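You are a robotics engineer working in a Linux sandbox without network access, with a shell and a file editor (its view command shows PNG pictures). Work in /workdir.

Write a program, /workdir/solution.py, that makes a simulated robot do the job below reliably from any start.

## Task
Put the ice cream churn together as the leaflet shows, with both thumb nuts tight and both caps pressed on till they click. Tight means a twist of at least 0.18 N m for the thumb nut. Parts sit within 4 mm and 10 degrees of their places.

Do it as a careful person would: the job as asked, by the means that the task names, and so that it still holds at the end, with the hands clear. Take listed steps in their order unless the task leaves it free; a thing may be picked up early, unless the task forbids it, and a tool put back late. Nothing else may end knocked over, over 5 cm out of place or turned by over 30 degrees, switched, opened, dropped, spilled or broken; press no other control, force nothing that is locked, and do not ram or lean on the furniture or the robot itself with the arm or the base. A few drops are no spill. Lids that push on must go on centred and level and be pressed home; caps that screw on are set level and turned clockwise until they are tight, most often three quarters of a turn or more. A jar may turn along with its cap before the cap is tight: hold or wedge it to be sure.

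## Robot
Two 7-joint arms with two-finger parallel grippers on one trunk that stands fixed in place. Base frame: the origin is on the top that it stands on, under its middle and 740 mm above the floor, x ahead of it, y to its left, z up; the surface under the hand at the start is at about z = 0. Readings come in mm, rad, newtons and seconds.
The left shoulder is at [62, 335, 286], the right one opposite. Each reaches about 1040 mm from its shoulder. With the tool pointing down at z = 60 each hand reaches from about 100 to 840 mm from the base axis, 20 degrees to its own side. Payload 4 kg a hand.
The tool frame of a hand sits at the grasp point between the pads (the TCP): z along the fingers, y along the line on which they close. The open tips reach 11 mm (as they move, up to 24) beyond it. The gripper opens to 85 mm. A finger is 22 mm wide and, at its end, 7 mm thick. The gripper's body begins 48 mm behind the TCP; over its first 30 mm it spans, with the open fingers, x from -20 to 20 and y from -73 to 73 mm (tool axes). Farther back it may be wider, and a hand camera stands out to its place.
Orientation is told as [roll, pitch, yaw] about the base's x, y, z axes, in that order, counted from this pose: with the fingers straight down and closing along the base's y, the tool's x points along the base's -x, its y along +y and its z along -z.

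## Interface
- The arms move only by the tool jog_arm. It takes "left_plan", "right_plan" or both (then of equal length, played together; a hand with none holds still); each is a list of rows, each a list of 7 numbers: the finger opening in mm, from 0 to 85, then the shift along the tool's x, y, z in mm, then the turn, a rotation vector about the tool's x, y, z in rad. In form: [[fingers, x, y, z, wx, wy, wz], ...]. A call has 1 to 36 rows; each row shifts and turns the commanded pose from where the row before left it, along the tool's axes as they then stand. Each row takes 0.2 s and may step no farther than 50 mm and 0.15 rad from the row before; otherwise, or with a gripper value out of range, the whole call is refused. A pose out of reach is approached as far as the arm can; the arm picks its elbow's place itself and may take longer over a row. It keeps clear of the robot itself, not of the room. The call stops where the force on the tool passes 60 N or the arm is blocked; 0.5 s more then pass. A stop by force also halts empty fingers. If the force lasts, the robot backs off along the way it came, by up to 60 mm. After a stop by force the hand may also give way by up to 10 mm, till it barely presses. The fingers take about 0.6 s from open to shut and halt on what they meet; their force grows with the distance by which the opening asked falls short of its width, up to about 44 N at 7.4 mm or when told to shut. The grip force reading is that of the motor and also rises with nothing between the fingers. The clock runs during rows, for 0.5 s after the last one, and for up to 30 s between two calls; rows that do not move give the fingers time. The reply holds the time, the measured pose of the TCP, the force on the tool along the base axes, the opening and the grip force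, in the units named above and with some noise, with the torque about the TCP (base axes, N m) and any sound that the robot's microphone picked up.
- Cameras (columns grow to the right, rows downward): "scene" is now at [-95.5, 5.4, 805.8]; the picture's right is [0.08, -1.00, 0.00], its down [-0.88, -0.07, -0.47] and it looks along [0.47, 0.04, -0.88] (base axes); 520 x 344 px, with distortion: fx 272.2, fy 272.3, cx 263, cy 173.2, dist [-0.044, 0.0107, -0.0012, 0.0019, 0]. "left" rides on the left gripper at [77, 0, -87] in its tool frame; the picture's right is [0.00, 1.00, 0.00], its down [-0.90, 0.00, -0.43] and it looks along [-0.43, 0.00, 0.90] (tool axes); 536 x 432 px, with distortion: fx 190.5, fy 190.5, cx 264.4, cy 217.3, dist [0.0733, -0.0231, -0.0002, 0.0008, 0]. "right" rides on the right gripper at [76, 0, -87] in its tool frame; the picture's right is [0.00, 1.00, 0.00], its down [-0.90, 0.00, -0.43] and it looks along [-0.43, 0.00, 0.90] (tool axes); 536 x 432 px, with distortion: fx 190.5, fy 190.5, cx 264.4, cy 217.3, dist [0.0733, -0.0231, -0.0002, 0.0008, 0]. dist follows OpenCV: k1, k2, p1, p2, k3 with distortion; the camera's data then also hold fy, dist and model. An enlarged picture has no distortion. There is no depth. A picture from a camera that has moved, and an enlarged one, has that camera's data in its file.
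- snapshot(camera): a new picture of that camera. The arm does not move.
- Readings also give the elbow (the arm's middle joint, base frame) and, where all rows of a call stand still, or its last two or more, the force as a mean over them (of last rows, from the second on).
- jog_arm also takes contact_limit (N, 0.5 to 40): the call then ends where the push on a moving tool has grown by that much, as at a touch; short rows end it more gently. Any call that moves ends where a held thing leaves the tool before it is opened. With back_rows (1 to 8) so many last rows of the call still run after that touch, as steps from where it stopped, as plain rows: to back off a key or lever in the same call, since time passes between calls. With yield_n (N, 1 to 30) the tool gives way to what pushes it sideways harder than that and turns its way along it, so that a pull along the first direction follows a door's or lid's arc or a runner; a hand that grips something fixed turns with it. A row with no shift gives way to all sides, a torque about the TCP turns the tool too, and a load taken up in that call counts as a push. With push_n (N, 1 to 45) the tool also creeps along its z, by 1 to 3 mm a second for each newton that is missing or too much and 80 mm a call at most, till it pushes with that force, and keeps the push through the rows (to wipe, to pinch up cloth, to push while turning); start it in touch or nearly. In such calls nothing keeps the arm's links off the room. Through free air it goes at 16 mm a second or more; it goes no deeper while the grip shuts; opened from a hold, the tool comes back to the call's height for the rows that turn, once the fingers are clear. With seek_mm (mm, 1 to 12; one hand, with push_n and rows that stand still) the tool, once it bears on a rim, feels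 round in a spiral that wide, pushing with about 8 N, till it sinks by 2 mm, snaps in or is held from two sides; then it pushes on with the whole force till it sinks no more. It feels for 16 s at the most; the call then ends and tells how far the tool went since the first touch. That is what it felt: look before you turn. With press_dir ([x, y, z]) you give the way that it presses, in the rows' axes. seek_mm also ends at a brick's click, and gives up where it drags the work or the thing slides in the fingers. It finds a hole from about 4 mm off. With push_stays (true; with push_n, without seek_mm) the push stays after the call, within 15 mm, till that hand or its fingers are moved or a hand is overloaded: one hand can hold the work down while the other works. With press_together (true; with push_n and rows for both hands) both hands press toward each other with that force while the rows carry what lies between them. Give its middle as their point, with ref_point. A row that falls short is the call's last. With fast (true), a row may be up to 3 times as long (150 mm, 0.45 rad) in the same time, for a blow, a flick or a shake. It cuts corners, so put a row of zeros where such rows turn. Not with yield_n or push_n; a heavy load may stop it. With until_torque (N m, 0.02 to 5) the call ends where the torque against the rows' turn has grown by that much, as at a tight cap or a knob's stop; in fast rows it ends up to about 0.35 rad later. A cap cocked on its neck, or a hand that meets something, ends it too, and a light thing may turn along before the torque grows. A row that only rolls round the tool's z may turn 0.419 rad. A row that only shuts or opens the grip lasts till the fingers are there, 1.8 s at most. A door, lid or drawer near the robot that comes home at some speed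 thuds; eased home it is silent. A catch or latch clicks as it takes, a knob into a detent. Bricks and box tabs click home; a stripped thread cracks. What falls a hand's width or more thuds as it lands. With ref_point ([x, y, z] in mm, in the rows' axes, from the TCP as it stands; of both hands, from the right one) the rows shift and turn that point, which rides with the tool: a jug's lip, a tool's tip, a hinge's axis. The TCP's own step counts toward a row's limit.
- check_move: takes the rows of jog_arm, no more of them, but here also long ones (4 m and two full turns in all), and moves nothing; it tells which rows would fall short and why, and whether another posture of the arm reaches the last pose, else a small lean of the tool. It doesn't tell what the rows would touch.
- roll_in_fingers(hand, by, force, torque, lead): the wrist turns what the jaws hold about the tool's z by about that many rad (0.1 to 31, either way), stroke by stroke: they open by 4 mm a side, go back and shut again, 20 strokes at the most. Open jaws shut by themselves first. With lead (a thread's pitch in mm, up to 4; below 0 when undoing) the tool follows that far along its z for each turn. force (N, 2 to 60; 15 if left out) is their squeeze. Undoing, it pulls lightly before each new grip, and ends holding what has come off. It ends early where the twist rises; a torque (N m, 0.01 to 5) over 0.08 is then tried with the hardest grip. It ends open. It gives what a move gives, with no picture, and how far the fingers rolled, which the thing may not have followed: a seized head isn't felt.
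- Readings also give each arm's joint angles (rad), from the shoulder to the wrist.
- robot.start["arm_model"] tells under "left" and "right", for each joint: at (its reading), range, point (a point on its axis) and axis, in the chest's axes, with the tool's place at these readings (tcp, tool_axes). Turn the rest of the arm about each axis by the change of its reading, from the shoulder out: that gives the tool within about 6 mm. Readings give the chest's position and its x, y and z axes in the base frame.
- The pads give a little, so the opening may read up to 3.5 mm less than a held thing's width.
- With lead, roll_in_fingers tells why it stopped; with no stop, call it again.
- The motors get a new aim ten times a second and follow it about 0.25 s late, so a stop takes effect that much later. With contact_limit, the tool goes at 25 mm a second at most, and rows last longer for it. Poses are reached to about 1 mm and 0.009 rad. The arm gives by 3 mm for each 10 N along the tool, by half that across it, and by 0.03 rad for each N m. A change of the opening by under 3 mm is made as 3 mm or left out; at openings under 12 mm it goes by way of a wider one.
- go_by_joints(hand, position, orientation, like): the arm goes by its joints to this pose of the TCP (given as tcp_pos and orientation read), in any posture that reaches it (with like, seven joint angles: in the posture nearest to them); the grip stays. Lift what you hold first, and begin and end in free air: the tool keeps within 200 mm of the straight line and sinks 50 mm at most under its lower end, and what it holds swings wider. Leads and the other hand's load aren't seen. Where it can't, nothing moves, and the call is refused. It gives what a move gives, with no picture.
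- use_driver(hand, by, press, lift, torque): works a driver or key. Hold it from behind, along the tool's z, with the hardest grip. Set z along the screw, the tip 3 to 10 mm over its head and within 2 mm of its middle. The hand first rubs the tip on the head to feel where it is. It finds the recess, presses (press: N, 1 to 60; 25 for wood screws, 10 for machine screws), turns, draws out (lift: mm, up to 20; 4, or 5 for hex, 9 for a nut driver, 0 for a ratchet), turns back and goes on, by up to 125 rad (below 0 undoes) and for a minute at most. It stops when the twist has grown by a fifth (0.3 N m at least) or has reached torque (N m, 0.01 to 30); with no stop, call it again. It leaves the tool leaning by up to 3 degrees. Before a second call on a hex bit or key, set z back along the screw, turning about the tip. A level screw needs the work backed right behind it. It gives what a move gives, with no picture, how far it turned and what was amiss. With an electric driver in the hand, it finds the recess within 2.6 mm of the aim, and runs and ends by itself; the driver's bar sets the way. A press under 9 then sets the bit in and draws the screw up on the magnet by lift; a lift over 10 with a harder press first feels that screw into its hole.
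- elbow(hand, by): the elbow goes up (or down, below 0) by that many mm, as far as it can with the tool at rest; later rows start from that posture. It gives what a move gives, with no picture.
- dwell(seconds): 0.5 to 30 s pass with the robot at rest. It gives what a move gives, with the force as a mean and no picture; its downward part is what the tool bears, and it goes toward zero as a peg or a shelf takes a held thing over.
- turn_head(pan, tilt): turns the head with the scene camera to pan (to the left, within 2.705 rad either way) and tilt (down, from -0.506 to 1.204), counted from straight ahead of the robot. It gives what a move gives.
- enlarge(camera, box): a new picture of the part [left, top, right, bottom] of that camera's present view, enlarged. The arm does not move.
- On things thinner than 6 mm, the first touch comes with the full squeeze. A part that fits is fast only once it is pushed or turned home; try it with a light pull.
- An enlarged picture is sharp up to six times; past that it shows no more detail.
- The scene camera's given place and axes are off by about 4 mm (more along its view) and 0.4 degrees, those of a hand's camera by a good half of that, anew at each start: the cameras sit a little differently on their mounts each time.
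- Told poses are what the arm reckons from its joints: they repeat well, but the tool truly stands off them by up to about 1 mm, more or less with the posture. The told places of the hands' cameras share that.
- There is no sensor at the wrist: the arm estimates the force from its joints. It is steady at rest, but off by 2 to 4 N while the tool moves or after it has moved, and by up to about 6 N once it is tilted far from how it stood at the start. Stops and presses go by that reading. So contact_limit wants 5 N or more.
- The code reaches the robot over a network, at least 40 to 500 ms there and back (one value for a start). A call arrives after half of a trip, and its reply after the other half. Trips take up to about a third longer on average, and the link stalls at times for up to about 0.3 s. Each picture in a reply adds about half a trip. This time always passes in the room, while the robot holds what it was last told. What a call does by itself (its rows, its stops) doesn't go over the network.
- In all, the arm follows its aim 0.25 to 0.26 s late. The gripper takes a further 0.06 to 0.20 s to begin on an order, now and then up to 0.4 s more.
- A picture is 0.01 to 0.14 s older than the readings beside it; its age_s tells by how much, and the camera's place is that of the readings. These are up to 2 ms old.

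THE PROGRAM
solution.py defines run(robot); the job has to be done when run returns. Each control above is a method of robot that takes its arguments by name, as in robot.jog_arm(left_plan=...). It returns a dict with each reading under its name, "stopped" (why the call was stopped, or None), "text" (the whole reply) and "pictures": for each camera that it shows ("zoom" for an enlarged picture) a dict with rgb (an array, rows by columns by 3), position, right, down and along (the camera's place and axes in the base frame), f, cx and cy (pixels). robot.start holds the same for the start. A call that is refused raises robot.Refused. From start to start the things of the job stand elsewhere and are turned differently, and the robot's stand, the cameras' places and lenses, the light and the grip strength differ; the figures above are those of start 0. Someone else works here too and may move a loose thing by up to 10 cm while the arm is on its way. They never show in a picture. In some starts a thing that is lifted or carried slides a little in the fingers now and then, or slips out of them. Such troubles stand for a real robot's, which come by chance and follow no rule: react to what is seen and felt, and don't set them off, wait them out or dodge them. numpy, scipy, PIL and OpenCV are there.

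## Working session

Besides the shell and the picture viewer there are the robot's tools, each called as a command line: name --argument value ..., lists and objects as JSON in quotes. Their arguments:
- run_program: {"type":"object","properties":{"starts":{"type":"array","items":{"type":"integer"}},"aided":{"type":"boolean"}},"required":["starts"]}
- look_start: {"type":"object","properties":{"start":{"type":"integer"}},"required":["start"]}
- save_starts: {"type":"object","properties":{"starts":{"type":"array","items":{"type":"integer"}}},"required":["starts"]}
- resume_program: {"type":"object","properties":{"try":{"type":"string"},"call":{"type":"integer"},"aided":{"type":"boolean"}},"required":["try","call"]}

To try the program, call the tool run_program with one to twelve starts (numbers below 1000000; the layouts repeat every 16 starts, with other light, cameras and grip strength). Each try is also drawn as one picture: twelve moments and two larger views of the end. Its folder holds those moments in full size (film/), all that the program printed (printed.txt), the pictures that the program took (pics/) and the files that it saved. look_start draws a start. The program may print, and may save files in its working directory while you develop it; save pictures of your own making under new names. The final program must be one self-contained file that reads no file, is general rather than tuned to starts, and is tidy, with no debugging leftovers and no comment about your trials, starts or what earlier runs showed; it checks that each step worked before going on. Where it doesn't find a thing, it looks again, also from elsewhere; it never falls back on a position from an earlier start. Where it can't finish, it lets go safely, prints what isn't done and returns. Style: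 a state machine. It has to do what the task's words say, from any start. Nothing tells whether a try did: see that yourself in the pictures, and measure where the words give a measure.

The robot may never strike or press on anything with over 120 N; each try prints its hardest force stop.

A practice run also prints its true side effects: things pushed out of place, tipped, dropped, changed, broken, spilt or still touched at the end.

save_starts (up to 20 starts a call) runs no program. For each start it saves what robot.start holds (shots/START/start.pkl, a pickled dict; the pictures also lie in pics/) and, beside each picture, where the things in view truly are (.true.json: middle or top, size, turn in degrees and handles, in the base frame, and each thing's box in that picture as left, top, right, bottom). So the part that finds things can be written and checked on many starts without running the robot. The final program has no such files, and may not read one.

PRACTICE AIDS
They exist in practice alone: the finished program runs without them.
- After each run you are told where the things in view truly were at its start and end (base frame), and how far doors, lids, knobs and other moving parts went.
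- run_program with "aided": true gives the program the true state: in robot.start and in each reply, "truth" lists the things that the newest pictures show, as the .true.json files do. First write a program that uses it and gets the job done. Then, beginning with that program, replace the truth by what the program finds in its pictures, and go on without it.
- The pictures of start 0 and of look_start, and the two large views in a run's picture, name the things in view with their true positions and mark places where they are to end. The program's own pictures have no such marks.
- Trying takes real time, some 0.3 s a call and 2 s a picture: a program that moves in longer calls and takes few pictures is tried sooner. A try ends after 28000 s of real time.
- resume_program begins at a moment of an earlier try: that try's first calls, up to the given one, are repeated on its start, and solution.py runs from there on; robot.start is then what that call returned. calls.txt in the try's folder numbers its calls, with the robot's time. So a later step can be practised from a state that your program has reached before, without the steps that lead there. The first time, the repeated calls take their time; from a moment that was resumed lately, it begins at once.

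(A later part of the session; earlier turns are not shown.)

```bash
cd /workdir; cat src/b_shapes.py
```

```text
# ---------------------------------------------------------------------------------- shapes

class Shape:
    """The edges that a camera can see on a thing, and the convex solids that hide them."""

    def __init__(self):
        self.points, self.tangents, self.flanks, self.solids = [], [], [], []
        self.walls = []

    def ring(self, radius, z, at=(0, 0), span=(0, 2 * np.pi), step=1.2):
        count = int(np.clip(radius * (span[1] - span[0]) / step, 10, 90))
        angle = span[0] + (np.arange(count) + 0.5) * (span[1] - span[0]) / count
        cos, sin = np.cos(angle), np.sin(angle)
        self.points.append(np.c_[at[0] + radius * cos, at[1] + radius * sin, np.full(count, z)])
        self.tangents.append(np.c_[-sin, cos, np.zeros(count)])
        return self

    def line(self, start, end, step=1.2):
        start, end = np.array(start, float), np.array(end, float)
        length = np.linalg.norm(end - start)
        count = int(np.clip(length / step, 3, 24))
        self.points.append(start + np.outer((np.arange(count) + 1) / (count + 1), end - start))
        self.tangents.append(np.tile((end - start) / length, (count, 1)))
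        return self

    def oblong(self, half_x, half_y, z, at=(0, 0), step=1.2):
        corners = [(at[0] + i * half_x, at[1] + j * half_y, z)
                   for i, j in ((-1, -1), (1, -1), (1, 1), (-1, 1))]
        for start, end in zip(corners, corners[1:] + corners[:1]):
            self.line(start, end, step)
        return self

    def uprights(self, half_x, half_y, low, high, at=(0, 0)):
        for i, j in ((-1, -1), (1, -1), (1, 1), (-1, 1)):
            x, y = at[0] + i * half_x, at[1] + j * half_y
            self.line((x, y, low), (x, y, high), 3.0)
        return self

    def box(self, low, high):
        self.solids.append((np.r_[np.eye(3), -np.eye(3)], np.r_[high, np.negative(low)]))
        return self

    def prism(self, corners, low, high):
        corners = np.array(corners, float)
        sides = np.roll(corners, -1, 0) - corners
        normals = np.c_[sides[:, 1], -sides[:, 0]] / np.linalg.norm(sides, axis=1)[:, None]
        self.solids.append((np.r_[np.c_[normals, np.zeros(len(corners))], [UP, -UP]],
                            np.r_[(normals * corners).sum(1), high, -low]))
        return self

    def turned(self, profile, at=(0, 0), flanks=True):
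        """A round body with a convex profile of (radius, z), from the bottom up."""
        angle = np.arange(32) * np.pi / 16
        normals, offsets = [[UP, -UP]], [[profile[-1][1], -profile[0][1]]]
        for (r0, z0), (r1, z1) in zip(profile, profile[1:]):
            slope = (r0 - r1) / (z1 - z0)
            normal = np.c_[np.cos(angle), np.sin(angle), np.full(32, slope)] / np.hypot(1, slope)
            rim = np.c_[at[0] + r0 * np.cos(angle), at[1] + r0 * np.sin(angle), np.full(32, z0)]
            normals.append(normal)
            offsets.append((normal * rim).sum(1))
            if flanks and z1 - z0 > 3:
                self.flanks.append((np.array(at, float), r0, z0, r1, z1))
        self.solids.append((np.concatenate(normals), np.concatenate(offsets)))
        return self

    def wall(self, inner, outer, height):
        """The wall of an open round vessel."""
        self.walls.append((inner, outer, height))
        return self

    def outline(self, eye, screens=()):
        """Points and tangents of the edges seen from the eye; screens are (shape, pose) in the way."""
        contour = Shape()
        for at, r0, z0, r1, z1 in self.flanks:
            offset = eye[:2] - at
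            reach = (r0 + (r1 - r0) * (eye[2] - z0) / (z1 - z0)) / max(np.linalg.norm(offset), 1e-6)
            if abs(reach) < 0.6:
                for sign in (-1, 1):
                    way = heading(np.arctan2(offset[1], offset[0]) + sign * np.arccos(reach))[:2]
                    contour.line((*(at + r0 * way), z0), (*(at + r1 * way), z1), 2.0)
        points = np.concatenate(self.points + contour.points)
        tangents = np.concatenate(self.tangents + contour.tangents)
        seen = ~self.hides(points, eye, -0.2)
        for shape, place in screens:
            back = inverse(place)
            seen &= ~shape.hides(apply(back, points), apply(back, eye), 0.6)
        return points[seen], tangents[seen]

    def hides(self, points, eye, margin):
        """Which of the lines from the points to the eye pass through one of the solids."""
        hidden = np.zeros(len(points), bool)
        for normals, offsets in self.solids:
            room = offsets + margin - points @ normals.T
            rate = (eye - points) @ normals.T
            crossing = room / np.where(np.abs(rate) < 1e-9, 1e-9, rate)
            leave = np.where(rate > -1e-9, crossing, 1.0).min(1)
            enter = np.where(rate <= -1e-9, crossing, 0.0).max(1)
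            hidden |= np.maximum(enter, 0.0) < np.minimum(leave, 1.0)
        for inner, outer, height in self.walls:
            share = (height - points[:, 2:]) / np.maximum(eye[2] - points[:, 2:], 1e-6)
            at_rim = np.linalg.norm((points + share * (eye - points))[:, :2], axis=1)
            inside = np.linalg.norm(points[:, :2], axis=1) < inner
            hidden |= (points[:, 2] < height - 1) & np.where(inside, at_rim > inner - 1, at_rim < outer + 1)
        return hidden


STUD_OFFSET, STUD_TOP, EAR_TOP, TUB_RIM, TUB_FLOOR = 99.0, 162.0, 138.0, 122.0, 12.0
BLADE_OFFSET, BLADE_TOP, BAR_TOP, SHAFT_TOP = 32.0, 80.0, 34.0, 166.0
SOCKET_TOP, PIN_OFFSET, PIN_TOP, CRANK_TOP = 27.0, 66.0, 74.0, 15.0


def tub_shape():
    shape = Shape()
    for sign in (-1, 1):
        stud, ear = (sign * STUD_OFFSET, 0), (sign * 100.25, 0)
        shape.oblong(12.75, 15, EAR_TOP, ear).ring(2.0, STUD_TOP, stud)
        shape.turned([(3, EAR_TOP), (3, STUD_TOP - 1.5), (2, STUD_TOP)], stud)
        shape.box((ear[0] - 12.75, -15, TUB_RIM), (ear[0] + 12.75, 15, EAR_TOP))
    return shape


def can_shape():
    shape = Shape().ring(46.9, 105.6).ring(49.6, 105.6)
    return shape.ring(5.5, SOCKET_TOP, step=1.0).ring(10.3, SOCKET_TOP, step=2.0).wall(47, 50, 105.6)


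def dasher_shape():
    shape = Shape().oblong(2.7, 1.2, SHAFT_TOP, step=0.5).oblong(4, 2.5, SHAFT_TOP - 3.1, step=0.8)
    shape.uprights(4, 2.5, 139, SHAFT_TOP - 3.1).box((-4, -2.5, 138), (4, 2.5, SHAFT_TOP - 3.1))
    shape.turned([(5, BAR_TOP), (5, 136)])
    shape.oblong(44, 6, BAR_TOP, step=2.5).box((-44, -6, BAR_TOP - 8), (44, 6, BAR_TOP))
    for sign in (-1, 1):
        x = sign * BLADE_OFFSET
        shape.oblong(3.9, 0.7, BLADE_TOP, (x, 0), 0.8).oblong(5, 2, BLADE_TOP - 4, (x, 0))
        shape.box((x - 5, -2, BAR_TOP), (x + 5, 2, BLADE_TOP - 4))
    return shape


def scraper_shape():
    shape = Shape().oblong(5.4, 2.35, 57, step=0.8).oblong(11, 5.9, 57).oblong(11, 5.5, 0.3, step=0.5)
    return shape.uprights(10.3, 5.95, 0, 57).box((-10.5, -5.4, 0), (10.5, 5.4, 57))


def lid_shape():
    shape = Shape().ring(6.05, 25, step=0.7).ring(14.5, 25).ring(51.9, 9.4, step=4)
    return shape.turned([(15, 11), (15, 25)], flanks=False).turned([(51, 6), (51, 9)], flanks=False)


def bridge_shape():
    shape = Shape().ring(5.9, 9.8)
    for sign in (-1, 1):
        at = (sign * STUD_OFFSET, 0)
        shape.ring(3.55, 9.8, at).ring(12.9, 9.8, at, (-sign * np.pi / 2, np.pi - sign * np.pi / 2), 2.5)
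        for side in (-1, 1):
            shape.line((0, side * 21.2, 9.8), (at[0], side * 12.9, 9.8), 5)
    return shape.prism([(-111, -11), (0, -21), (111, -11), (111, 11), (0, 21), (-111, 11)], 0, 9.8)


def collar_shape():
    shape = Shape().ring(5.45, 8, step=0.7).ring(13, 7.6).ring(13, 0.9)
    return shape.turned([(13, 0), (13, 7.6)])


def nut_shape():
    shape = Shape().ring(3.3, 16, step=0.5).ring(12.15, 16).ring(13.15, 15).ring(13.15, 4.8)
    return shape.turned([(13.15, 4.8), (13.15, 15), (12.15, 16)])


def crank_shape():
    top = CRANK_TOP - 0.1
    shape = Shape().oblong(4.1, 2.6, top, step=0.6).ring(13, top, span=(np.pi / 2, 1.5 * np.pi))
    shape.ring(10, top, (PIN_OFFSET, 0), (-np.pi / 2, np.pi / 2))
    for side in (-1, 1):
        shape.line((0, side * 13, top), (PIN_OFFSET, side * 10, top), 3)
    shape.ring(1.5, PIN_TOP, (PIN_OFFSET, 0))
    shape.turned([(4, top), (4, PIN_TOP - 4), (1.5, PIN_TOP)], (PIN_OFFSET, 0))
    return shape.prism([(-11, -12), (74, -9), (74, 9), (-11, 12)], 0, top)


def grip_shape():
    shape = Shape().ring(4.5, 50, step=0.6).ring(10.5, 50)
    return shape.turned([(10.5, 0), (12.9, 8), (13.9, 25), (12.9, 42), (10.5, 50)])


def shaft_cap_shape():
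    shape = Shape().ring(8.3, 17).ring(11, 10.4).ring(11, 0.9)
    return shape.turned([(11, 0.9), (11, 10.4), (8.3, 17)])


def grip_cap_shape():
    shape = Shape().ring(6.05, 15, step=0.8).ring(8.05, 8.4, step=0.8).ring(8.05, 1, step=0.8)
    return shape.turned([(8.05, 1), (8.05, 8.4), (6.05, 15)])


def fingertip(gap):
    """How far the finger tips reach beyond the TCP at this opening."""
    return np.sqrt(57.15 ** 2 - (gap / 2 - 4.9) ** 2) - 32.6


def gripper_shape(gap):
    shape, tip = Shape(), fingertip(gap)
    for sign in (-1, 1):
        for inner, outer, half, low, high in ((0.6, 7, 11, tip - 37.5, tip),
                                              (7, 16, 8, tip - 45, tip - 6),
                                              (1, 36, 18, -90, tip - 39)):
            sides = sorted((sign * (gap / 2 + inner), sign * (gap / 2 + outer)))
            shape.box((-half, sides[0], low), (half, sides[1], high))
    return shape.box((-20, -45, -100), (20, 45, -48))


def gripper_hull(gap):
    """Points on the outside of a hand, its camera and its wrist, in the tool's frame."""
    tip, points = fingertip(gap), []
    for half, y, z in ((11, gap / 2, tip), (11, gap / 2 + 7, tip), (8, gap / 2 + 15, tip - 7),
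                       (14, gap / 2 + 23, tip - 39), (15, gap / 2 + 34, -40), (20, 0, -48), (20, 20, -48),
                       (15, 58 + gap / 6, -57), (15, 63 + gap / 9, -76)):
        points += [(x, sign * y, z) for x in (-half, 0, half) for sign in (-1, 1)]
    for x, half, z in ((-54, 17, -81), (-35, 17, -81), (62, 13, -91), (85, 13, -81), (98, 13, -102),
                       (80, 45, -122), (80, 45, -165)):
        points += [(x, y, z) for y in (-half, 0, half)]
    for radius, z in ((36, -85), (42, -140), (46, -200), (48, -260), (52, -320)):
        points += [radius * heading(angle) + UP * z for angle in np.arange(12) * np.pi / 6]
    return np.array(points, float)
```

```bash
cd /workdir; cat src/c_fit.py
```

```text
# ---------------------------------------------------------------------------------- pictures

class View:
    """A picture with its camera's pose. For a hand's camera, `tool` is the pose of that hand."""

    def __init__(self, picture, tool=None, gap=None, mount=None):
        self.rgb = picture["rgb"]
        self.focal = np.array([picture["f"], picture.get("fy", picture["f"])])
        self.centre = np.array([picture["cx"], picture["cy"]])
        self.distortion = picture.get("dist")
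        if tool is None:
            axes = np.c_[picture["right"], picture["down"], picture["along"]]
            self.camera = pose(picture["position"], Rotation.from_matrix(axes).as_rotvec())
        else:
            self.camera = tool @ mount
        self.tool, self.gap = tool, gap
        self.blurred = {}

    def pixels(self, points):
        """Where points, given in the camera's frame, lie in the picture."""
        depth = np.maximum(points[..., 2], 1e-3)
        x, y = points[..., 0] / depth, points[..., 1] / depth
        if self.distortion is not None:
            k1, k2, p1, p2, k3 = self.distortion
            r2 = np.minimum(x * x + y * y, 3.2)
            scale = 1 + r2 * (k1 + r2 * (k2 + r2 * k3))
            x, y = (x * scale + 2 * p1 * x * y + p2 * (r2 + 2 * x * x),
                    y * scale + p1 * (r2 + 2 * y * y) + 2 * p2 * x * y)
        return np.stack([x, y], -1) * self.focal + self.centre

    def project(self, points):
        return self.pixels(apply(inverse(self.camera), points))

    def covers(self, pixels, border=2):
        height, width = self.rgb.shape[:2]
        return ((pixels[..., 0] > border) & (pixels[..., 0] < width - 1 - border)
                & (pixels[..., 1] > border) & (pixels[..., 1] < height - 1 - border))

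    def scale(self, point):
        """Pixels for each mm at the point."""
        return self.focal[0] / max(apply(inverse(self.camera), point)[2], 1.0)

    def colours(self, pixels, blur):
        """Lab colours at the pixels, in the picture blurred by so many pixels."""
        blur = round(blur, 1)
        if blur not in self.blurred:
            lab = cv2.cvtColor(self.rgb.astype(np.float32) / 255, cv2.COLOR_RGB2LAB)
            self.blurred[blur] = cv2.GaussianBlur(lab, (0, 0), blur)
        return sample(self.blurred[blur], pixels)


def sample(image, pixels):
    flat = pixels.reshape(-1, 2).astype(np.float32)
    grid = np.zeros((-(-len(flat) // 1024) * 1024, 2), np.float32)
    grid[:len(flat)] = flat
    values = cv2.remap(image, grid.reshape(-1, 1024, 2), None, cv2.INTER_LINEAR,
                       borderMode=cv2.BORDER_REPLICATE)
    return values.reshape(len(grid), -1)[:len(flat)].reshape(*pixels.shape[:-1], -1)


class Edges:
    """The edges of a shape that one view should show, with their normals in its picture."""

    def __init__(self, shape, place, view, screens=(), camera=None):
        camera = view.camera if camera is None else camera
        back = inverse(place)
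        screens = [(other, back @ where) for other, where in screens]
        if view.tool is not None:
            screens.append((gripper_shape(view.gap), back @ view.tool))
        points, tangents = shape.outline(apply(back, camera[:3, 3]), screens)
        into_camera = inverse(camera) @ place
        pixels = view.pixels(apply(into_camera, points))
        along = view.pixels(apply(into_camera, points + 0.1 * tangents)) - pixels
        length = np.linalg.norm(along, axis=1)
        self.scale = view.focal[0] / max(np.median(apply(into_camera, points)[:, 2]), 1) if len(points) else 1.0
        keep = view.covers(pixels, 4) & (length > 0.02 * self.scale)
        self.view, self.points, self.pixels = view, points[keep], pixels[keep]
        self.along = along[keep] / length[keep, None]
        self.normals = self.along[:, ::-1] * (1, -1)

    def support(self, pixels, blur):
        """How well the picture shows these edges at each of several placings, from 0 to 1."""
        def contrast(way):
            step = way * max(1.0, blur)
            return np.linalg.norm(self.view.colours(pixels + step, blur)
                                  - self.view.colours(pixels - step, blur), axis=-1)
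        across = np.maximum(contrast(self.normals) - contrast(self.along), 0)
        return (across / (across + 5)).sum(-1)

    def offsets(self, reach):
        """For each point, how many pixels away the nearest clear edge lies, and how clear it is."""
        steps = np.arange(-np.ceil(reach) - 2, np.ceil(reach) + 2.1, 0.5)
        across = self.pixels[:, None] + steps[None, :, None] * self.normals[:, None]
        profile = sum(self.view.colours(across + k * self.along[:, None], 0.9) for k in (-1.5, 0, 1.5)) / 3
        slope = np.linalg.norm(profile[:, 4:] - profile[:, :-4], axis=-1)
        before, middle, after = slope[:, :-2], slope[:, 1:-1], slope[:, 2:]
        clarity = middle ** 2 / (middle ** 2 + 9)
        steps = steps[3:-3]
        merit = (middle >= before) * (middle > after) * clarity * np.exp(-0.5 * (steps / (0.7 * reach)) ** 2)
        rows, best = np.arange(len(merit)), merit.argmax(1)
        before, middle, after = before[rows, best], middle[rows, best], after[rows, best]
        fine = 0.25 * (before - after) / np.minimum(before - 2 * middle + after, -1e-6)
        return steps[best] + np.clip(fine, -0.3, 0.3), clarity[rows, best] * (merit[rows, best] > 0)


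def adjust(shape, views, model, spread, screens=(), reaches=(5, 3.5, 2.5, 2, 1.5, 1.5), start=None):
    """Fit the parameters of model(parameters, view) -> (place, camera) to the edges in the views.

    `spread` is the likely size of each parameter. Returns them and the share of edges confirmed.
    """
    spread = np.asarray(spread, float)
    values = np.zeros(len(spread)) if start is None else np.array(start, float)
    share = 0.0
    for reach in reaches:
        matrix, vector = np.diag(spread ** -2), -values / spread ** 2
        confirmed = expected = 0.0
        for view in views:
            place, camera = model(values, view)
            edges = Edges(shape, place, view, screens, camera)
            if len(edges.points) < 6:
                continue
            offsets, clarity = edges.offsets(reach)
            rates = []
            for nudge in np.diag(spread * 1e-2):
                place, camera = model(values + nudge, view)
                moved = view.pixels(apply(inverse(camera) @ place, edges.points))
                rates.append(((moved - edges.pixels) * edges.normals).sum(1) / nudge.sum())
            rates = np.array(rates).T
            weights = 0.5 * clarity / (1 + (offsets / (0.5 * reach)) ** 2)
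            matrix = matrix + rates.T @ (rates * weights[:, None])
            vector = vector + rates.T @ (weights * offsets)
            confirmed += (clarity * (np.abs(offsets) < 1.2)).sum()
            expected += len(offsets)
        values = values + np.linalg.solve(matrix, vector)
        share = confirmed / max(expected, 20)
    return values, share


def scan(shape, views, place, candidates, step, screens=()):
    """The best of candidate poses that lie about `step` mm apart around `place`."""
    total = np.zeros(len(candidates))
    for view in views:
        edges = Edges(shape, place, view, screens)
        if len(edges.points) < 6:
            continue
        blur = float(np.clip(0.5 * step * edges.scale, 0.9, 6))
        for first in range(0, len(candidates), 500):
            into_camera = inverse(view.camera) @ candidates[first:first + 500]
            points = edges.points @ into_camera[:, :3, :3].transpose(0, 2, 1) + into_camera[:, None, :3, 3]
            total[first:first + 500] += edges.support(view.pixels(points), blur)
    return candidates[total.argmax()]


def spaced(extent, step):
    return np.arange(-int(extent / step), int(extent / step) + 1) * step


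def level_search(shape, views, place, extent, swing=0.0, screens=()):
    """Search for the shape within `extent` mm and `swing` rad of a pose, keeping its height."""
    size = np.sqrt((np.concatenate(shape.points)[:, :2] ** 2).sum(1).mean())
    step = max(extent / 8, 0.4)
    while True:
        turns = [place @ upright(0, 0, 0, yaw) for yaw in spaced(swing, step / size)]
        candidates = np.array([shifted(turn, (x, y, 0)) for turn in turns
                               for x in spaced(extent, step) for y in spaced(extent, step)])
        place = scan(shape, views, place, candidates, step, screens)
        if step <= 0.4:
            return place
        extent, swing, step = 1.6 * step, min(swing, 1.6 * step / size), max(step / 2.5, 0.4)


def nudged(place, values, pivot):
    """A pose shifted along and turned about the axes of the frame `pivot`."""
    return pivot @ pose(values[:3], values[3:]) @ inverse(pivot) @ place


def settle_on_edges(shape, views, place, spread, screens=(), pivot=None):
    """Refine a pose. `spread` tells how far it may shift along and turn about the pivot's axes."""
    pivot = place if pivot is None else pivot
    values, share = adjust(shape, views, lambda values, view: (nudged(place, values, pivot), view.camera),
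                           spread, screens)
    return nudged(place, values, pivot), share


def slide_search(shape, view, place, pivot):
    """Search for a shape that may have slid and swung between pads that close along the pivot's y."""
    for extent, step, swing, turn in ((10, 1.25, 0.4, 0.04), (2, 0.5, 0.12, 0.015)):
        turns = [nudged(place, (0, 0, 0, 0, pitch, 0), pivot) for pitch in spaced(swing, turn)]
        candidates = np.array([shifted(turned, pivot[:3, :3] @ (x, 0, z)) for turned in turns
                               for x in spaced(extent, step) for z in spaced(extent, step)])
        place = scan(shape, [view], place, candidates, step)
    return place
```

```bash
cd /workdir; cat src/d_parts.py; cat src/e_hand.py
```

```text
# ---------------------------------------------------------------------------------- parts

ROUND = np.pi / 12
TALL, LEAFLET_TOP = 2000.0, 265.0


class Kind:
    """What is known beforehand about one sort of part.

    `discs` (x, y, radius, top) cover its bulk. It looks the same after a turn by `period`.
    The fingers take it `width` apart, with their tips `tips` above its underside and `depth`
    below the top of what they pinch, after coming down `opening` apart. `spots` are the
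    ways to take it: (x, y, the side that the hand's camera is on).
    """

    def __init__(self, name, shape, discs, period, width=0, opening=0, tips=0, depth=0, spots=((0, 0, 0),)):
        self.name, self.shape, self.period = name, shape, period
        self.discs = np.array(discs, float)
        self.width, self.opening, self.tips, self.depth, self.spots = width, opening, tips, depth, spots
        self.height = self.discs[:, 3].max()
        rims = np.array([(x, y, top) + radius * heading(angle) for x, y, radius, top in self.discs
                         for angle in np.arange(12) * np.pi / 6])
        self.hull = np.concatenate([rims, self.discs[:, :3]]) * (1, 1, 0)
        self.corners = np.concatenate([self.hull, rims])

    def holds(self, lean):
        """The poses that the tool can take on the part, in the part's frame."""
        sideways = 7 * np.clip(lean / 0.3, -1, 1)
        height = self.tips + 11 * abs(np.sin(lean))
        return [tool_pose((x, y, height) + sideways * heading(facing), facing, lean)
                @ pose((0, 0, -fingertip(self.width))) for x, y, facing in self.spots]


TUB = Kind("tub", tub_shape(), [(0, 0, 89, TUB_RIM)] + [
    disc for x in (-100, 100) for disc in ((x, 0, 19, EAR_TOP), (x, 0, 5, STUD_TOP))], np.pi)
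CAN = Kind("cream can", can_shape(), [(0, 0, 50, 106)], ROUND, 4, 26, 82, 24,
           [(0, -48, 0), (0, 48, 0)])
DASHER = Kind("dasher", dasher_shape(), [(0, 0, 5, SHAFT_TOP)] + [
    disc for x in (-1, 1) for disc in ((x * 32, 0, 6, 80), (x * 37, 0, 9, 34), (x * 18, 0, 9, 34))],
    np.pi, 5, 26, 140, 26)
SCRAPER = Kind("scraper", scraper_shape(), [(-5, 0, 8, 57), (5, 0, 8, 57)], np.pi, 12, 30, 42, 15,
               [(-2, 0, 0)])
LID = Kind("lid", lid_shape(), [(0, 0, 52, 10), (0, 0, 15, 25)], ROUND, 30, 50, 13.5, 11.5)
BRIDGE = Kind("bridge", bridge_shape(), [(x, 0, 21.5 - 0.08 * abs(x), 10) for x in np.linspace(-99, 99, 13)],
              np.pi, 42, 62, 2, 8)
COLLAR = Kind("collar", collar_shape(), [(0, 0, 13, 8)], ROUND, 26, 44, 1.7, 6.3)
NUT = Kind("thumb nut", nut_shape(), [(0, 0, 13, 16)], ROUND, 26, 44, 3.5, 12.5)
CRANK = Kind("crank arm", crank_shape(), [(x, 0, 13 - x / 22, CRANK_TOP) for x in (0, 17, 33, 50, 66)]
             + [(PIN_OFFSET, 0, 4, PIN_TOP)], 2 * np.pi, 26, 44, 2.5, 12.5, 
             [(x, 0, facing) for x in (4, 19, 34) for facing in (0, np.pi)])
SHAFT_CAP = Kind("shaft cap", shaft_cap_shape(), [(0, 0, 11, 18)], ROUND, 22, 40, 3, 15)
GRIP = Kind("crank grip", grip_shape(), [(0, 0, 14, 50)], ROUND, 28, 46, 14, 36)
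GRIP_CAP = Kind("grip cap", grip_cap_shape(), [(0, 0, 8, 16)], ROUND, 16, 34, 3, 13)


class Part:
    """One thing on the table and where it was last seen."""

    def __init__(self, kind, place):
        self.kind, self.place, self.fitted = kind, place, False

    def discs(self):
        discs = self.kind.discs
        tops = apply(self.place, discs[:, [0, 1, 3]])
        return np.c_[tops[:, :2], discs[:, 2], tops[:, 2]]


def turns_of(place, period):
    return [place @ upright(0, 0, 0, yaw) for yaw in np.arange(0, 2 * np.pi - 1e-6, period)]


def near(discs, points, within):
    """Those discs that may lie within so many mm of the points."""
    low, high = points[:, :2].min(0), points[:, :2].max(0)
    return discs[np.linalg.norm(discs[:, :2] - np.clip(discs[:, :2], low, high), axis=1) < discs[:, 2] + within]


def level_gaps(points, discs):
    return np.hypot(points[:, :1] - discs[:, 0], points[:, 1:2] - discs[:, 1]) - discs[:, 2]


def clearance(points, discs):
    """How far the points stay beside or above the discs, up to 60 mm."""
    discs = near(discs, points, 60)
    return np.maximum(level_gaps(points, discs), points[:, 2:] - discs[:, 3]).min(initial=60)


def headroom(points, discs, beside):
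    """How far the points stay above the table and above those discs that they come near."""
    discs = near(discs, points, beside)
    close = level_gaps(points, discs) < np.where(discs[:, 3] < TALL, beside, 0)
    return (points[:, 2] - np.where(close, discs[:, 3], 0.0).max(1, initial=0)).min()


def leaflet_discs(place):
    """Discs that cover the leaflet's stand, which rises from its front edge at -y."""
    return [(*apply(place, (x, y, 0))[:2], 8.5, min(LEAFLET_TOP, 1.8 * (y + 104)))
            for x in np.linspace(-204, 204, 35) for y in np.linspace(-90, 90, 16)]


# ---------------------------------------------------------------------------------- hands

ROW_SHIFT, ROW_TURN, ROWS_PER_CALL = 46.0, 0.14, 36
UPPER_ARM, FOREARM, WRIST_BACK = 421.0, 314.0, 310.0
NEAREST, FARTHEST, WRIST_BEND, WRIST_TWIST = 252.0, 724.0, 1.97, 2.75


class Trouble(Exception):
    """A step did not go as it should."""


class Hand:
    """One arm with its gripper and camera, and the part that it holds, if any."""

    def __init__(self, robot, name, hands):
        self.robot, self.name, self.hands = robot, name, hands
        self.side = 1 if name == "left" else -1
        self.read(robot.start)
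        self.shoulder = np.add(robot.start["chest position"], robot.start["arm_model"][name]["point"][1])
        self.aim, self.opening = self.tool.copy(), 85.0
        self.lens = View(robot.start["pictures"][name])
        self.mount, self.calibrated = inverse(self.tool) @ self.lens.camera, False
        self.load, self.in_hand = None, None
        self.rest = self.from_polar((0.4 * self.side, 410, 420, 0, 0))

    # Readings and orders

    def read(self, reply):
        self.tool = np.eye(4)
        self.tool[:3, :3] = Rotation.from_euler("xyz", reply[self.name + "_orientation"]).as_matrix()
        self.tool = shifted(self.tool @ TOOL_DOWN, reply[self.name + "_tcp_pos"])
        self.gap = reply[self.name + "_finger_gap"]
        self.force = np.array(reply[self.name + "_wrist_force"])
        self.joints = np.array(reply[self.name + "_joint angles"])
        self.elbow = np.array(reply[self.name + "_elbow"])

    def call(self, control, **arguments):
        reply = getattr(self.robot, control)(**arguments)
        for hand in self.hands.values():
            hand.read(reply)
        return reply

    def plan(self, poses):
        rows, last = [], self.aim
        for target in poses:
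            step = inverse(last) @ target
            rows.append([float(value) for value in (self.opening, *step[:3, 3], *turn_of(step))])
            last = target
        return {self.name + "_plan": rows}

    def follow(self, poses, **options):
        """Move through poses that lie at most one row apart. Returns why it stopped early, if it did."""
        for first in range(0, len(poses), ROWS_PER_CALL):
            rows = poses[first:first + ROWS_PER_CALL]
            reply = self.call("jog_arm", **self.plan(rows), **options)
            self.aim, self.told = rows[-1], reply["text"]
            if reply["stopped"] or "out of reach" in reply["text"]:
                self.aim = self.tool.copy()
                return reply["stopped"] or "out of reach"
        return None

    def move(self, poses):
        """Move through free air and come to rest."""
        stop = self.follow(poses + poses[-1:] * 2)
        if stop:
            raise Trouble(f"the {self.name} hand was stopped: {stop}")
        lag = inverse(self.tool) @ self.aim
        if np.linalg.norm(lag[:3, 3]) > 1.8 or np.linalg.norm(turn_of(lag)) > 0.015:
            self.aim = self.tool.copy()

    def straight(self, target, step=ROW_SHIFT, start=None):
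        start = self.aim if start is None else start
        shift, turn = target[:3, 3] - start[:3, 3], turn_of(inverse(start) @ target)
        count = max(1, int(np.ceil(max(np.linalg.norm(shift) / step, np.linalg.norm(turn) / ROW_TURN))))
        return [shifted(start @ pose(turn=turn * k / count), shift * k / count) for k in range(1, count + 1)]

    def go(self, target, step=20.0):
        self.move(self.straight(target, step))

    def go_exactly(self, target, point, tolerance=0.3):
        """Come down onto a pose until a point, given in the tool's frame, is right at its place."""
        aim = target
        for attempt in range(4):
            above = raised(aim, 4)
            self.move(self.straight(above, 12) + [above] + self.straight(aim, 2, above))
            miss = apply(target, point) - apply(self.tool, point)
            if np.linalg.norm(miss[:2]) < tolerance * (1 + 0.3 * attempt) and abs(miss[2]) < 1:
                break
            aim = shifted(self.aim, 0.8 * miss)

    def lower(self, z, step, limit):
        """Go straight down until the tool is at a height or touches something. Returns why it stopped."""
        return self.follow(self.straight(raised(self.aim, z - self.tool[2, 3]), step), contact_limit=limit)

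    def set_fingers(self, opening):
        self.opening = float(opening)
        self.follow([self.aim] * 3)

    # Reach

    def polar(self, tool):
        """Bearing and distance from the shoulder, height, the camera's side against that bearing, lean."""
        offset = tool[:2, 3] - self.shoulder[:2]
        bearing = np.arctan2(offset[1], offset[0])
        facing = np.arctan2(-tool[0, 1], tool[1, 1]) + np.pi
        lean = np.arctan2(tool[:3, 2] @ heading(facing), -tool[2, 2])
        return np.array([bearing, np.linalg.norm(offset), tool[2, 3], wrap(facing - bearing), lean])

    def from_polar(self, values):
        bearing, distance, z, twist, lean = values
        point = self.shoulder * (1, 1, 0) + distance * heading(bearing) + UP * z
        return tool_pose(point, bearing + twist, lean)

    def wrist_offset(self, tool):
        return apply(tool, (0, 0, -WRIST_BACK)) - self.shoulder

    def highest_elbow(self, tool):
        """Where the elbow is, counted from the shoulder, when it stands as high as it can."""
        wrist = self.wrist_offset(tool)
        span = np.linalg.norm(wrist)
        along = (span ** 2 + UPPER_ARM ** 2 - FOREARM ** 2) / (2 * span)
        upward = UP - wrist * wrist[2] / span ** 2
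        upward /= max(np.linalg.norm(upward), 1e-6)
        return wrist * along / span + upward * np.sqrt(max(UPPER_ARM ** 2 - along ** 2, 0))

    def spare_reach(self, tool):
        """Roughly how many mm the pose lies within the arm's range."""
        wrist = self.wrist_offset(tool)
        span = np.linalg.norm(wrist)
        bend = np.arccos(np.clip((wrist - self.highest_elbow(tool)) @ tool[:3, 2] / FOREARM, -1, 1))
        return min(span - NEAREST, FARTHEST - span, 300 * (WRIST_BEND - bend), np.hypot(*wrist[:2]) - 110)

    def effort(self, poses, hull, discs):
        """How awkward it is to take these poses among the discs; infinite where it cannot be done."""
        reach = min(self.spare_reach(tool) for tool in poses)
        twist = abs(self.polar(poses[0])[3])
        if reach < 0 or twist > WRIST_TWIST:
            return np.inf
        room = min(clearance(apply(tool, hull), discs) for tool in poses)
        if room < 2:
            return np.inf
        return 40 / (reach + 10) + 20 / room + 0.15 * twist ** 2

    # Travel

    def hull(self):
        if self.load is None:
            return gripper_hull(self.opening)
        return np.concatenate([gripper_hull(self.gap), apply(self.in_hand, self.load.kind.hull)])

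    def within_reach(self, station):
        """The station, moved toward or away from the shoulder as far as the arm's range asks."""
        station = station.copy()
        for _ in range(30):
            tool = self.from_polar(station)
            if self.spare_reach(tool) >= 0:
                break
            station[1] += 6 if np.linalg.norm(self.wrist_offset(tool)) < 480 else -6
        return station

    def leg(self, first, last, bulge=0.0):
        """Poses from one station to another, starting and ending gently."""
        change = last - first
        length = np.linalg.norm([change[0] * max(first[1], last[1]), change[1], change[2]]) + 2 * abs(bulge)
        turn = abs(change[0] + change[3]) + abs(change[4])
        rows = max(length / (0.8 * ROW_SHIFT), turn / (0.9 * ROW_TURN))
        if rows < 0.02:
            return []
        speeds = np.r_[0.3, 0.7, np.ones(int(max(np.ceil(rows) - 2, 0))), 0.7, 0.3]
        poses = []
        for share in np.cumsum(speeds) / speeds.sum():
            station = first + share * change + (0, bulge * np.sin(np.pi * share), 0, 0, 0)
            poses.append(self.from_polar(self.within_reach(station)))
        return poses

    def route(self, goal, discs, hull=None, start=None):
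        """A way up, round the shoulder and down to the goal that keeps clear of the discs, or None."""
        hull = self.hull() if hull is None else hull
        first, last = self.polar(self.aim if start is None else start), self.polar(goal)
        if start is None and abs(first[3]) > 2:
            first[3] = abs(first[3]) * np.sign(-self.side * self.joints[6])
        for beside, above in ((60, 30), (20, 15)):
            for bulge in (0, -90, 90, -180, 180):
                top_first, top_last = first.copy(), last.copy()
                top_first[2] = top_last[2] = max(first[2], last[2])
                for _ in range(4):
                    across = self.leg(top_first, top_last, bulge) or [self.from_polar(top_first)]
                    lack = above - min(headroom(apply(tool, hull), discs, beside) for tool in across)
                    if lack < 1 or lack > 500:
                        break
                    top_first[2] = top_last[2] = top_first[2] + lack
                if lack < 1:
                    poses = self.leg(first, top_first) + across + self.leg(top_last, last)
                    if all(self.spare_reach(tool) >= 0 and clearance(apply(tool, hull), discs) > 1
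                           for tool in poses[2:]):
                        return self.in_rows(poses + [goal], start)
        return None

    def in_rows(self, poses, start=None):
        rows = [self.aim if start is None else start]
        for target in poses:
            rows += self.straight(target, start=rows[-1])
        return rows[1:]

    def can_follow(self, poses):
        """Ask the robot whether the arm gets through the poses."""
        picks = np.unique(np.linspace(0, len(poses) - 1, ROWS_PER_CALL).astype(int))
        try:
            reply = self.robot.check_move(**self.plan([poses[k] for k in picks]))
        except self.robot.Refused:
            return False
        return "fall short" not in reply["text"]

    def posture(self, tool):
        """The joint angles that give the pose with the elbow up."""
        bearing, _, _, twist, _ = self.polar(tool)
        elbow = self.highest_elbow(tool)
        upper, fore = (np.arctan2(link @ heading(bearing), link[2])
                       for link in (elbow, self.wrist_offset(tool) - elbow))
        return [-self.side * bearing, upper, 0, fore - upper, 0, np.pi - fore, -self.side * twist]

    def unwind(self):
        """Go high up and from there, joint by joint, to the rest pose with the elbow up."""
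        station = self.polar(self.aim)
        self.move(self.leg(station, self.within_reach(np.r_[station[:2], self.rest[2, 3], station[3:]])) or [self.aim])
        orientation = Rotation.from_matrix((self.rest @ TOOL_DOWN)[:3, :3]).as_euler("xyz")
        self.call("go_by_joints", hand=self.name, position=self.rest[:3, 3].tolist(),
                  orientation=orientation.tolist(), like=[float(angle) for angle in self.posture(self.rest)])
        self.aim = self.tool.copy()

    def raise_elbow(self):
        lack = self.shoulder[2] + self.highest_elbow(self.tool)[2] - self.elbow[2]
        if lack > 25:
            self.call("elbow", hand=self.name, by=float(lack))
            self.move([self.aim])

    def travel(self, goal, discs):
        poses = self.route(goal, discs)
        if poses is None:
            raise Trouble(f"the {self.name} hand has no free way")
        self.move(poses)
        self.raise_elbow()
        off = self.joints - self.posture(self.tool)
        if abs(off).max() > 0.8: print("   posture", self.name, self.joints, off)

    # Looking

    def view(self, picture):
        return View(picture, self.tool.copy(), self.gap, self.mount)

    def snapshot(self):
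        return self.view(self.robot.snapshot(camera=self.name)["pictures"][self.name])

    def close_up(self, points, margin):
        """An enlarged picture of the points with a margin in mm round them."""
        points = apply(inverse(self.tool @ self.mount), np.atleast_2d(points))
        pixels = self.lens.pixels(points)
        box = frame_round(self.lens, pixels, margin * self.lens.focal[0] / max(points[:, 2].min(), 50))
        return self.view(self.robot.enlarge(camera=self.name, box=box)["pictures"]["zoom"])


def frame_round(lens, pixels, margin):
    """A box of the picture's own proportions that holds the pixels."""
    size = np.array(lens.rgb.shape[1::-1], float)
    low, high = np.clip([pixels.min(0) - margin, pixels.max(0) + margin], 0, size)
    extent = size * np.clip(((high - low) / size).max(), 1 / 6, 1)
    corner = np.clip((low + high - extent) / 2, 0, size - extent)
    return [int(value) for value in (*corner, *(corner + extent))]
```

```bash
cd /workdir; cat src/g_job.py
```

```text
# ---------------------------------------------------------------------------------- the job

class Step:
    """One part to be fitted.

    It goes onto the point `mouth` of its support and sinks `depth` from there. Its seat is the
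    same after a turn by `period`. `peek` is the shift of the tool that brings the mouth into view.
    """

    def __init__(self, kind, support, mouth, depth, period, peek=(0, 0)):
        self.kind, self.support, self.mouth, self.depth = kind, support, np.array(mouth, float), depth
        self.period, self.peek = period, peek


STEPS = [
    Step(CAN, TUB, (0, 0, 33), 21, np.pi),
    Step(DASHER, CAN, (0, 0, SOCKET_TOP), 23, np.pi),
    Step(SCRAPER, DASHER, (BLADE_OFFSET, 0, BLADE_TOP), BLADE_TOP - BAR_TOP, np.pi, (0, 40)),
    Step(SCRAPER, DASHER, (-BLADE_OFFSET, 0, BLADE_TOP), BLADE_TOP - BAR_TOP, np.pi, (0, 40)),
    Step(LID, DASHER, (0, 0, SHAFT_TOP), 71, ROUND, (-75, 0)),
    Step(BRIDGE, TUB, (0, 0, STUD_TOP), STUD_TOP - EAR_TOP, np.pi, (-30, 85, -70)),
    Step(COLLAR, DASHER, (0, 0, SHAFT_TOP), 34, ROUND, (-35, 0)),
    Step(NUT, TUB, (STUD_OFFSET, 0, STUD_TOP), 14, ROUND, (-35, 0)),
    Step(NUT, TUB, (-STUD_OFFSET, 0, STUD_TOP), 14, ROUND, (-35, 0)),
    Step(CRANK, DASHER, (0, 0, SHAFT_TOP), 26, np.pi, (0, 40)),
    Step(SHAFT_CAP, DASHER, (0, 0, SHAFT_TOP), 10, ROUND, (-35, 0)),
    Step(GRIP, CRANK, (PIN_OFFSET, 0, PIN_TOP), PIN_TOP - CRANK_TOP, ROUND, (-35, 0)),
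    Step(GRIP_CAP, CRANK, (PIN_OFFSET, 0, PIN_TOP), 9, ROUND, (-35, 0)),
]
LEANS = (0.0, 0.2, -0.2, 0.4, -0.4, 0.6, -0.6)
GOOD_FIT = 0.3


class Job:
    """The state machine. Each state is a method that returns the next one."""

    def __init__(self, robot):
        self.robot, self.hands = robot, {}
        for name in ("left", "right"):
            self.hands[name] = Hand(robot, name, self.hands)
        self.fixtures = [(0, 0, 57, 110), (-10, 0, 38, TALL)] + [(*hand.shoulder[:2], 49, TALL) for hand in self.hands.values()]
        self.parts, self.steps = [], list(STEPS)
        self.hand = self.part = self.hold = self.grasp = self.seat_turn = self.spot = None

    def run(self):
        state = self.survey
        while state:
            state = state()

    # What is known

    @property
    def step(self):
        return self.steps[0]

    def the(self, kind):
        return next(part for part in self.parts if part.kind is kind)

    def discs(self, *left_out):
        return np.concatenate([self.fixtures] + [part.discs() for part in self.parts
                                                 if part not in left_out and not self.is_held(part)])

    def is_held(self, part):
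        return any(hand.load is part for hand in self.hands.values())

    def screens(self, part):
        """The shapes that may hide the part."""
        screens = [(hand.load.kind.shape, hand.tool @ hand.in_hand) for hand in self.hands.values()
                   if hand.load not in (None, part)]
        return screens + [(other.kind.shape, other.place) for other in self.parts
                          if other is not part and other.fitted and part.fitted]

    def seat(self):
        """Where the part of this step is to end."""
        step, tub = self.step, self.the(TUB)
        support = self.the(step.support)
        yaw = yaw_of((tub if step.support is CAN else support).place)
        return upright(*(apply(support.place, step.mouth) - UP * step.depth), yaw)

    # Looking

    def locate(self, hand, part, extent, focus=None):
        """Measure a part that lies within `extent` mm of where it was. Returns whether it is there."""
        kind = part.kind
        points = apply(part.place, kind.corners if focus is None else focus)
        views, screens = [hand.close_up(points, extent + 4)], self.screens(part)
        if kind is TUB and focus is None:
            views = [hand.close_up(apply(part.place, [(x, 0, EAR_TOP), (x, 0, STUD_TOP)]), 20 + extent)
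                     for x in (STUD_OFFSET, -STUD_OFFSET)]
        swing = 0 if kind.period == ROUND else min(0.012 * extent, 0.2)
        place = level_search(kind.shape, views, part.place, extent, swing, screens)
        spread = (1, 1, 0.1, 1e-4, 1e-4, 1e-4 if kind.period == ROUND else 0.03)
        place, share = settle_on_edges(kind.shape, views, place, spread, screens)
        self.log("locate", part, place, share, views, screens)
        if share >= GOOD_FIT:
            part.place = place
        return share >= GOOD_FIT

    def measure_load(self, hand):
        """Measure how the part lies in the fingers."""
        kind, place = hand.load.kind, hand.tool @ hand.in_hand
        view = hand.close_up(apply(place, kind.corners), 8)
        pivot = hand.tool @ pose((0, 0, fingertip(kind.width) - kind.depth / 2))
        spread = (1, 0.3, 1, 0.004, 0.03, 0.02 if kind in (BRIDGE, CRANK) else 0.003)
        found, share = settle_on_edges(kind.shape, [view], place, spread, pivot=pivot)
        slid = slide_search(kind.shape, view, place, pivot)
        slid, slid_share = settle_on_edges(kind.shape, [view], slid, spread, pivot=pivot)
        if slid_share > 1.25 * share:
            print("  SLID", share, slid_share)
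            found, share = slid, slid_share
        self.log("held", hand.load, found, share, [view], (), place)
        hand.in_hand = inverse(hand.tool) @ found

    def calibrate(self, hand):
        """Find how the hand's camera truly sits, by viewing the tub's ears from four sides."""
        tub, views, marks = self.the(TUB), [], []
        twists = np.array([2.2, 0.75, -0.75, -2.2]) * (1 if hand.polar(hand.aim)[3] > 0 else -1)
        height = max(290, max(part.discs()[:, 3].max() for part in self.parts if part.fitted) + 70)
        for twist in twists:
            hand.travel(hand.from_polar((*hand.polar(tub.place)[:2], height, twist, 0)), self.discs())
            for x in (STUD_OFFSET, -STUD_OFFSET):
                view = hand.close_up(apply(tub.place, [(x, 0, EAR_TOP), (x, 0, STUD_TOP)]), 30)
                place = level_search(TUB.shape, [view], tub.place, 12, 0, self.screens(tub))
                views.append(view)
                marks.append((view, (x, 0, EAR_TOP), view.project(apply(place, (x, 0, EAR_TOP)))))

        def model(values, view):
            return tub.place @ upright(values[0], values[1], 0, values[2]), view.camera @ pose(values[3:6], values[6:])

        def misses(values):
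            pixels = [view.pixels(apply(inverse(model(values, view)[1]) @ model(values, view)[0], point)) - pixel
                      for view, point, pixel in marks]
            return np.r_[np.ravel(pixels) / 3, values / spread]

        spread = np.array([10, 10, 0.05, 3, 3, 3, 0.005, 0.005, 0.005])
        start = least_squares(misses, np.zeros(9), x_scale=spread, loss="soft_l1").x
        values, share = adjust(TUB.shape, views, model, spread, self.screens(tub), start=start)
        print("calibrated", hand.name, start.round(3), values.round(3), share)
        if share < 0.5:
            raise Trouble("the tub's ears were not seen clearly")
        tub.place = model(values, views[0])[0]
        hand.mount, hand.calibrated = hand.mount @ pose(values[3:6], values[6:]), True

    # Planning

    def hover(self, grasp, kind):
        return raised(grasp, kind.depth + 38)

    def ways_to_pick(self, hand, part, place, hold):
        """(effort, grasp) for each feasible turn of a hold on the part, easiest first."""
        hull, discs = gripper_hull(part.kind.opening), self.discs(part)
        grasps = [turned @ hold for turned in turns_of(place, part.kind.period)]
        ways = [(hand.effort([grasp, self.hover(grasp, part.kind)], hull, discs), grasp) for grasp in grasps]
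        return sorted((way for way in ways if way[0] < np.inf), key=lambda way: way[0])

    def ways_to_fit(self, hand, hold):
        """(effort, turn) for each feasible turn of the seat, easiest first."""
        step, seat = self.step, self.seat()
        discs = self.discs()
        entered = np.hypot(*(discs[:, :2] - seat[:2, 3]).T) < discs[:, 2] - 10
        discs = discs[(discs[:, 3] > seat[2, 3] + step.kind.tips - 1) & ~entered]
        ways = []
        for turn in turns_of(np.eye(4), step.period):
            tool = seat @ turn @ hold
            above = raised(tool, max(step.depth, TUB_RIM - seat[2, 3]) + 40)
            ways.append((hand.effort([tool, above], gripper_hull(step.kind.opening), discs), turn))
        return sorted((way for way in ways if way[0] < np.inf), key=lambda way: way[0])

    def take_over(self, hand):
        """Let this hand work and the other one rest."""
        for other in self.hands.values():
            if other is not hand and apart(other.aim, other.rest) > 5:
                other.travel(other.rest, self.discs())
        self.hand = hand
        if not hand.calibrated:
            self.calibrate(hand)

    # States

    def choose(self):
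        """Choose the part, the hand and the hold for the next step."""
        if not self.steps:
            return self.finish
        kind, options = self.step.kind, []
        for part in self.parts:
            if part.kind is kind and not part.fitted:
                for hand in self.hands.values():
                    for hold in kind.holds(0):
                        picks, fits = self.ways_to_pick(hand, part, part.place, hold), self.ways_to_fit(hand, hold)
                        if picks and fits:
                            effort = picks[0][0] + fits[0][0] + 0.5 * (hand is not self.hand)
                            options.append((effort, hand, part, hold, picks[0][1], fits[0][1]))
        if not options:
            raise Trouble("no hand reaches the " + kind.name)
        _, hand, self.part, self.hold, self.grasp, self.seat_turn = min(options, key=lambda option: option[0])
        self.take_over(hand)
        return self.pick

    def pick(self):
        hand, part, kind = self.hand, self.part, self.part.kind
        hand.opening = float(kind.opening)
        hand.travel(self.hover(self.grasp, kind), self.discs())
        if not self.locate(hand, part, 8):
            raise Trouble(f"the {kind.name} is not where it was")
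        place = min(turns_of(part.place, kind.period),
                    key=lambda turned: np.linalg.norm(turn_of(inverse(self.grasp) @ turned @ self.hold)))
        grasp = place @ self.hold
        hand.go_exactly(raised(grasp, kind.depth + 8), (0, 0, 20), 0.5)
        stop = hand.lower(grasp[2, 3], 4, 7)
        if stop:
            raise Trouble(f"the fingers met something at the {kind.name}: {stop}")
        hand.set_fingers(0)
        print("gap", hand.gap, "force", hand.force, "tool", (hand.tool - grasp)[:3, 3])
        hand.load, hand.in_hand = part, inverse(hand.tool) @ place
        self.measure_load(hand)
        hand.go(raised(hand.aim, 40), 8)
        return self.carry

    def over_seat(self):
        """The part's pose above its seat from which it can go straight down."""
        hand, place = self.hand, self.seat() @ self.seat_turn
        hull = apply(inverse(hand.in_hand), hand.hull())
        return raised(place, max(self.step.depth + 8, 8 - headroom(apply(place, hull), self.discs(), 1)))

    def carry(self):
        hand, step = self.hand, self.step
        support = self.the(step.support)
        over = self.over_seat() @ inverse(hand.in_hand)
        hand.travel(raised(over @ pose((*step.peek, 0)[:3]), 12), self.discs())
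        focus = None if step.support in (TUB, CAN) or step.kind is SCRAPER else step.mouth + np.outer((0, -30), UP)
        if step.kind is NUT:
            focus = step.mouth + [(0, 0, 0), (-14, -15, -24), (14, 15, -24)]
        if not self.locate(hand, support, 5, focus):
            raise Trouble(f"the {support.kind.name} is not where it was")
        self.measure_load(hand)
        return self.insert

    def insert(self):
        hand, step, part = self.hand, self.step, self.part
        seat = self.seat() @ self.seat_turn
        tool = seat @ inverse(hand.in_hand)
        tip = hand.in_hand[:3, 3]
        over = self.over_seat() @ inverse(hand.in_hand)
        hand.go(raised(over, 12))
        hand.go_exactly(over, tip)
        free = over[2, 3] - tool[2, 3] - step.depth - 8
        if free > 10:
            stop = hand.follow(hand.straight(raised(hand.aim, -free), 5), contact_limit=8)
            print("  way in", stop)
            hand.go_exactly(raised(tool, step.depth + 6), tip)
        before = hand.in_hand
        self.measure_load(hand)
        if np.linalg.norm((hand.in_hand - before)[:3, 3]) > 0.5:
            tool = seat @ inverse(hand.in_hand)
            hand.go_exactly(at_height(tool, hand.aim[2, 3]), hand.in_hand[:3, 3])
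        stop = hand.lower(tool[2, 3] - 10, 2, 7)
        hand.follow([hand.aim] * 3)
        place = hand.tool @ hand.in_hand
        print("  down", stop and stop[:17], "off seat", (place - seat)[:3, 3].round(1), "z", place[2, 3].round(1), "force", hand.force)
        if step.kind in (SHAFT_CAP, GRIP_CAP) or (step.kind is not NUT and place[2, 3] - seat[2, 3] > 5):
            hand.follow([hand.aim] * 12, push_n=30 if step.kind in (SHAFT_CAP, GRIP_CAP) else 15)
            place = hand.tool @ hand.in_hand
            print("  push", brief(hand.told), "off seat", (place - seat)[:3, 3].round(1), "force", hand.force)
        if step.kind is NUT:
            for _ in range(3):
                reply = hand.call("roll_in_fingers", hand=hand.name, by=31, force=20, torque=0.25, lead=1.0)
                hand.aim = hand.tool.copy()
                print("  roll", brief(reply["text"]), "off seat", (hand.tool @ hand.in_hand - seat)[:3, 3].round(1))
                self.log_now()
                if "twist" in brief(reply["text"]):
                    break
        part.place, part.fitted, hand.load = at_height(seat, place[2, 3]), True, None
        if step.kind is NUT:
            part.place = seat
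        self.log_now()
        hand.set_fingers(step.kind.width + 10)
        hand.go(raised(hand.aim, step.kind.depth + 38), 10)
        self.log_now()
        self.steps.pop(0)
        return self.choose

    def finish(self):
        for hand in self.hands.values():
            hand.travel(hand.rest, self.discs())
```

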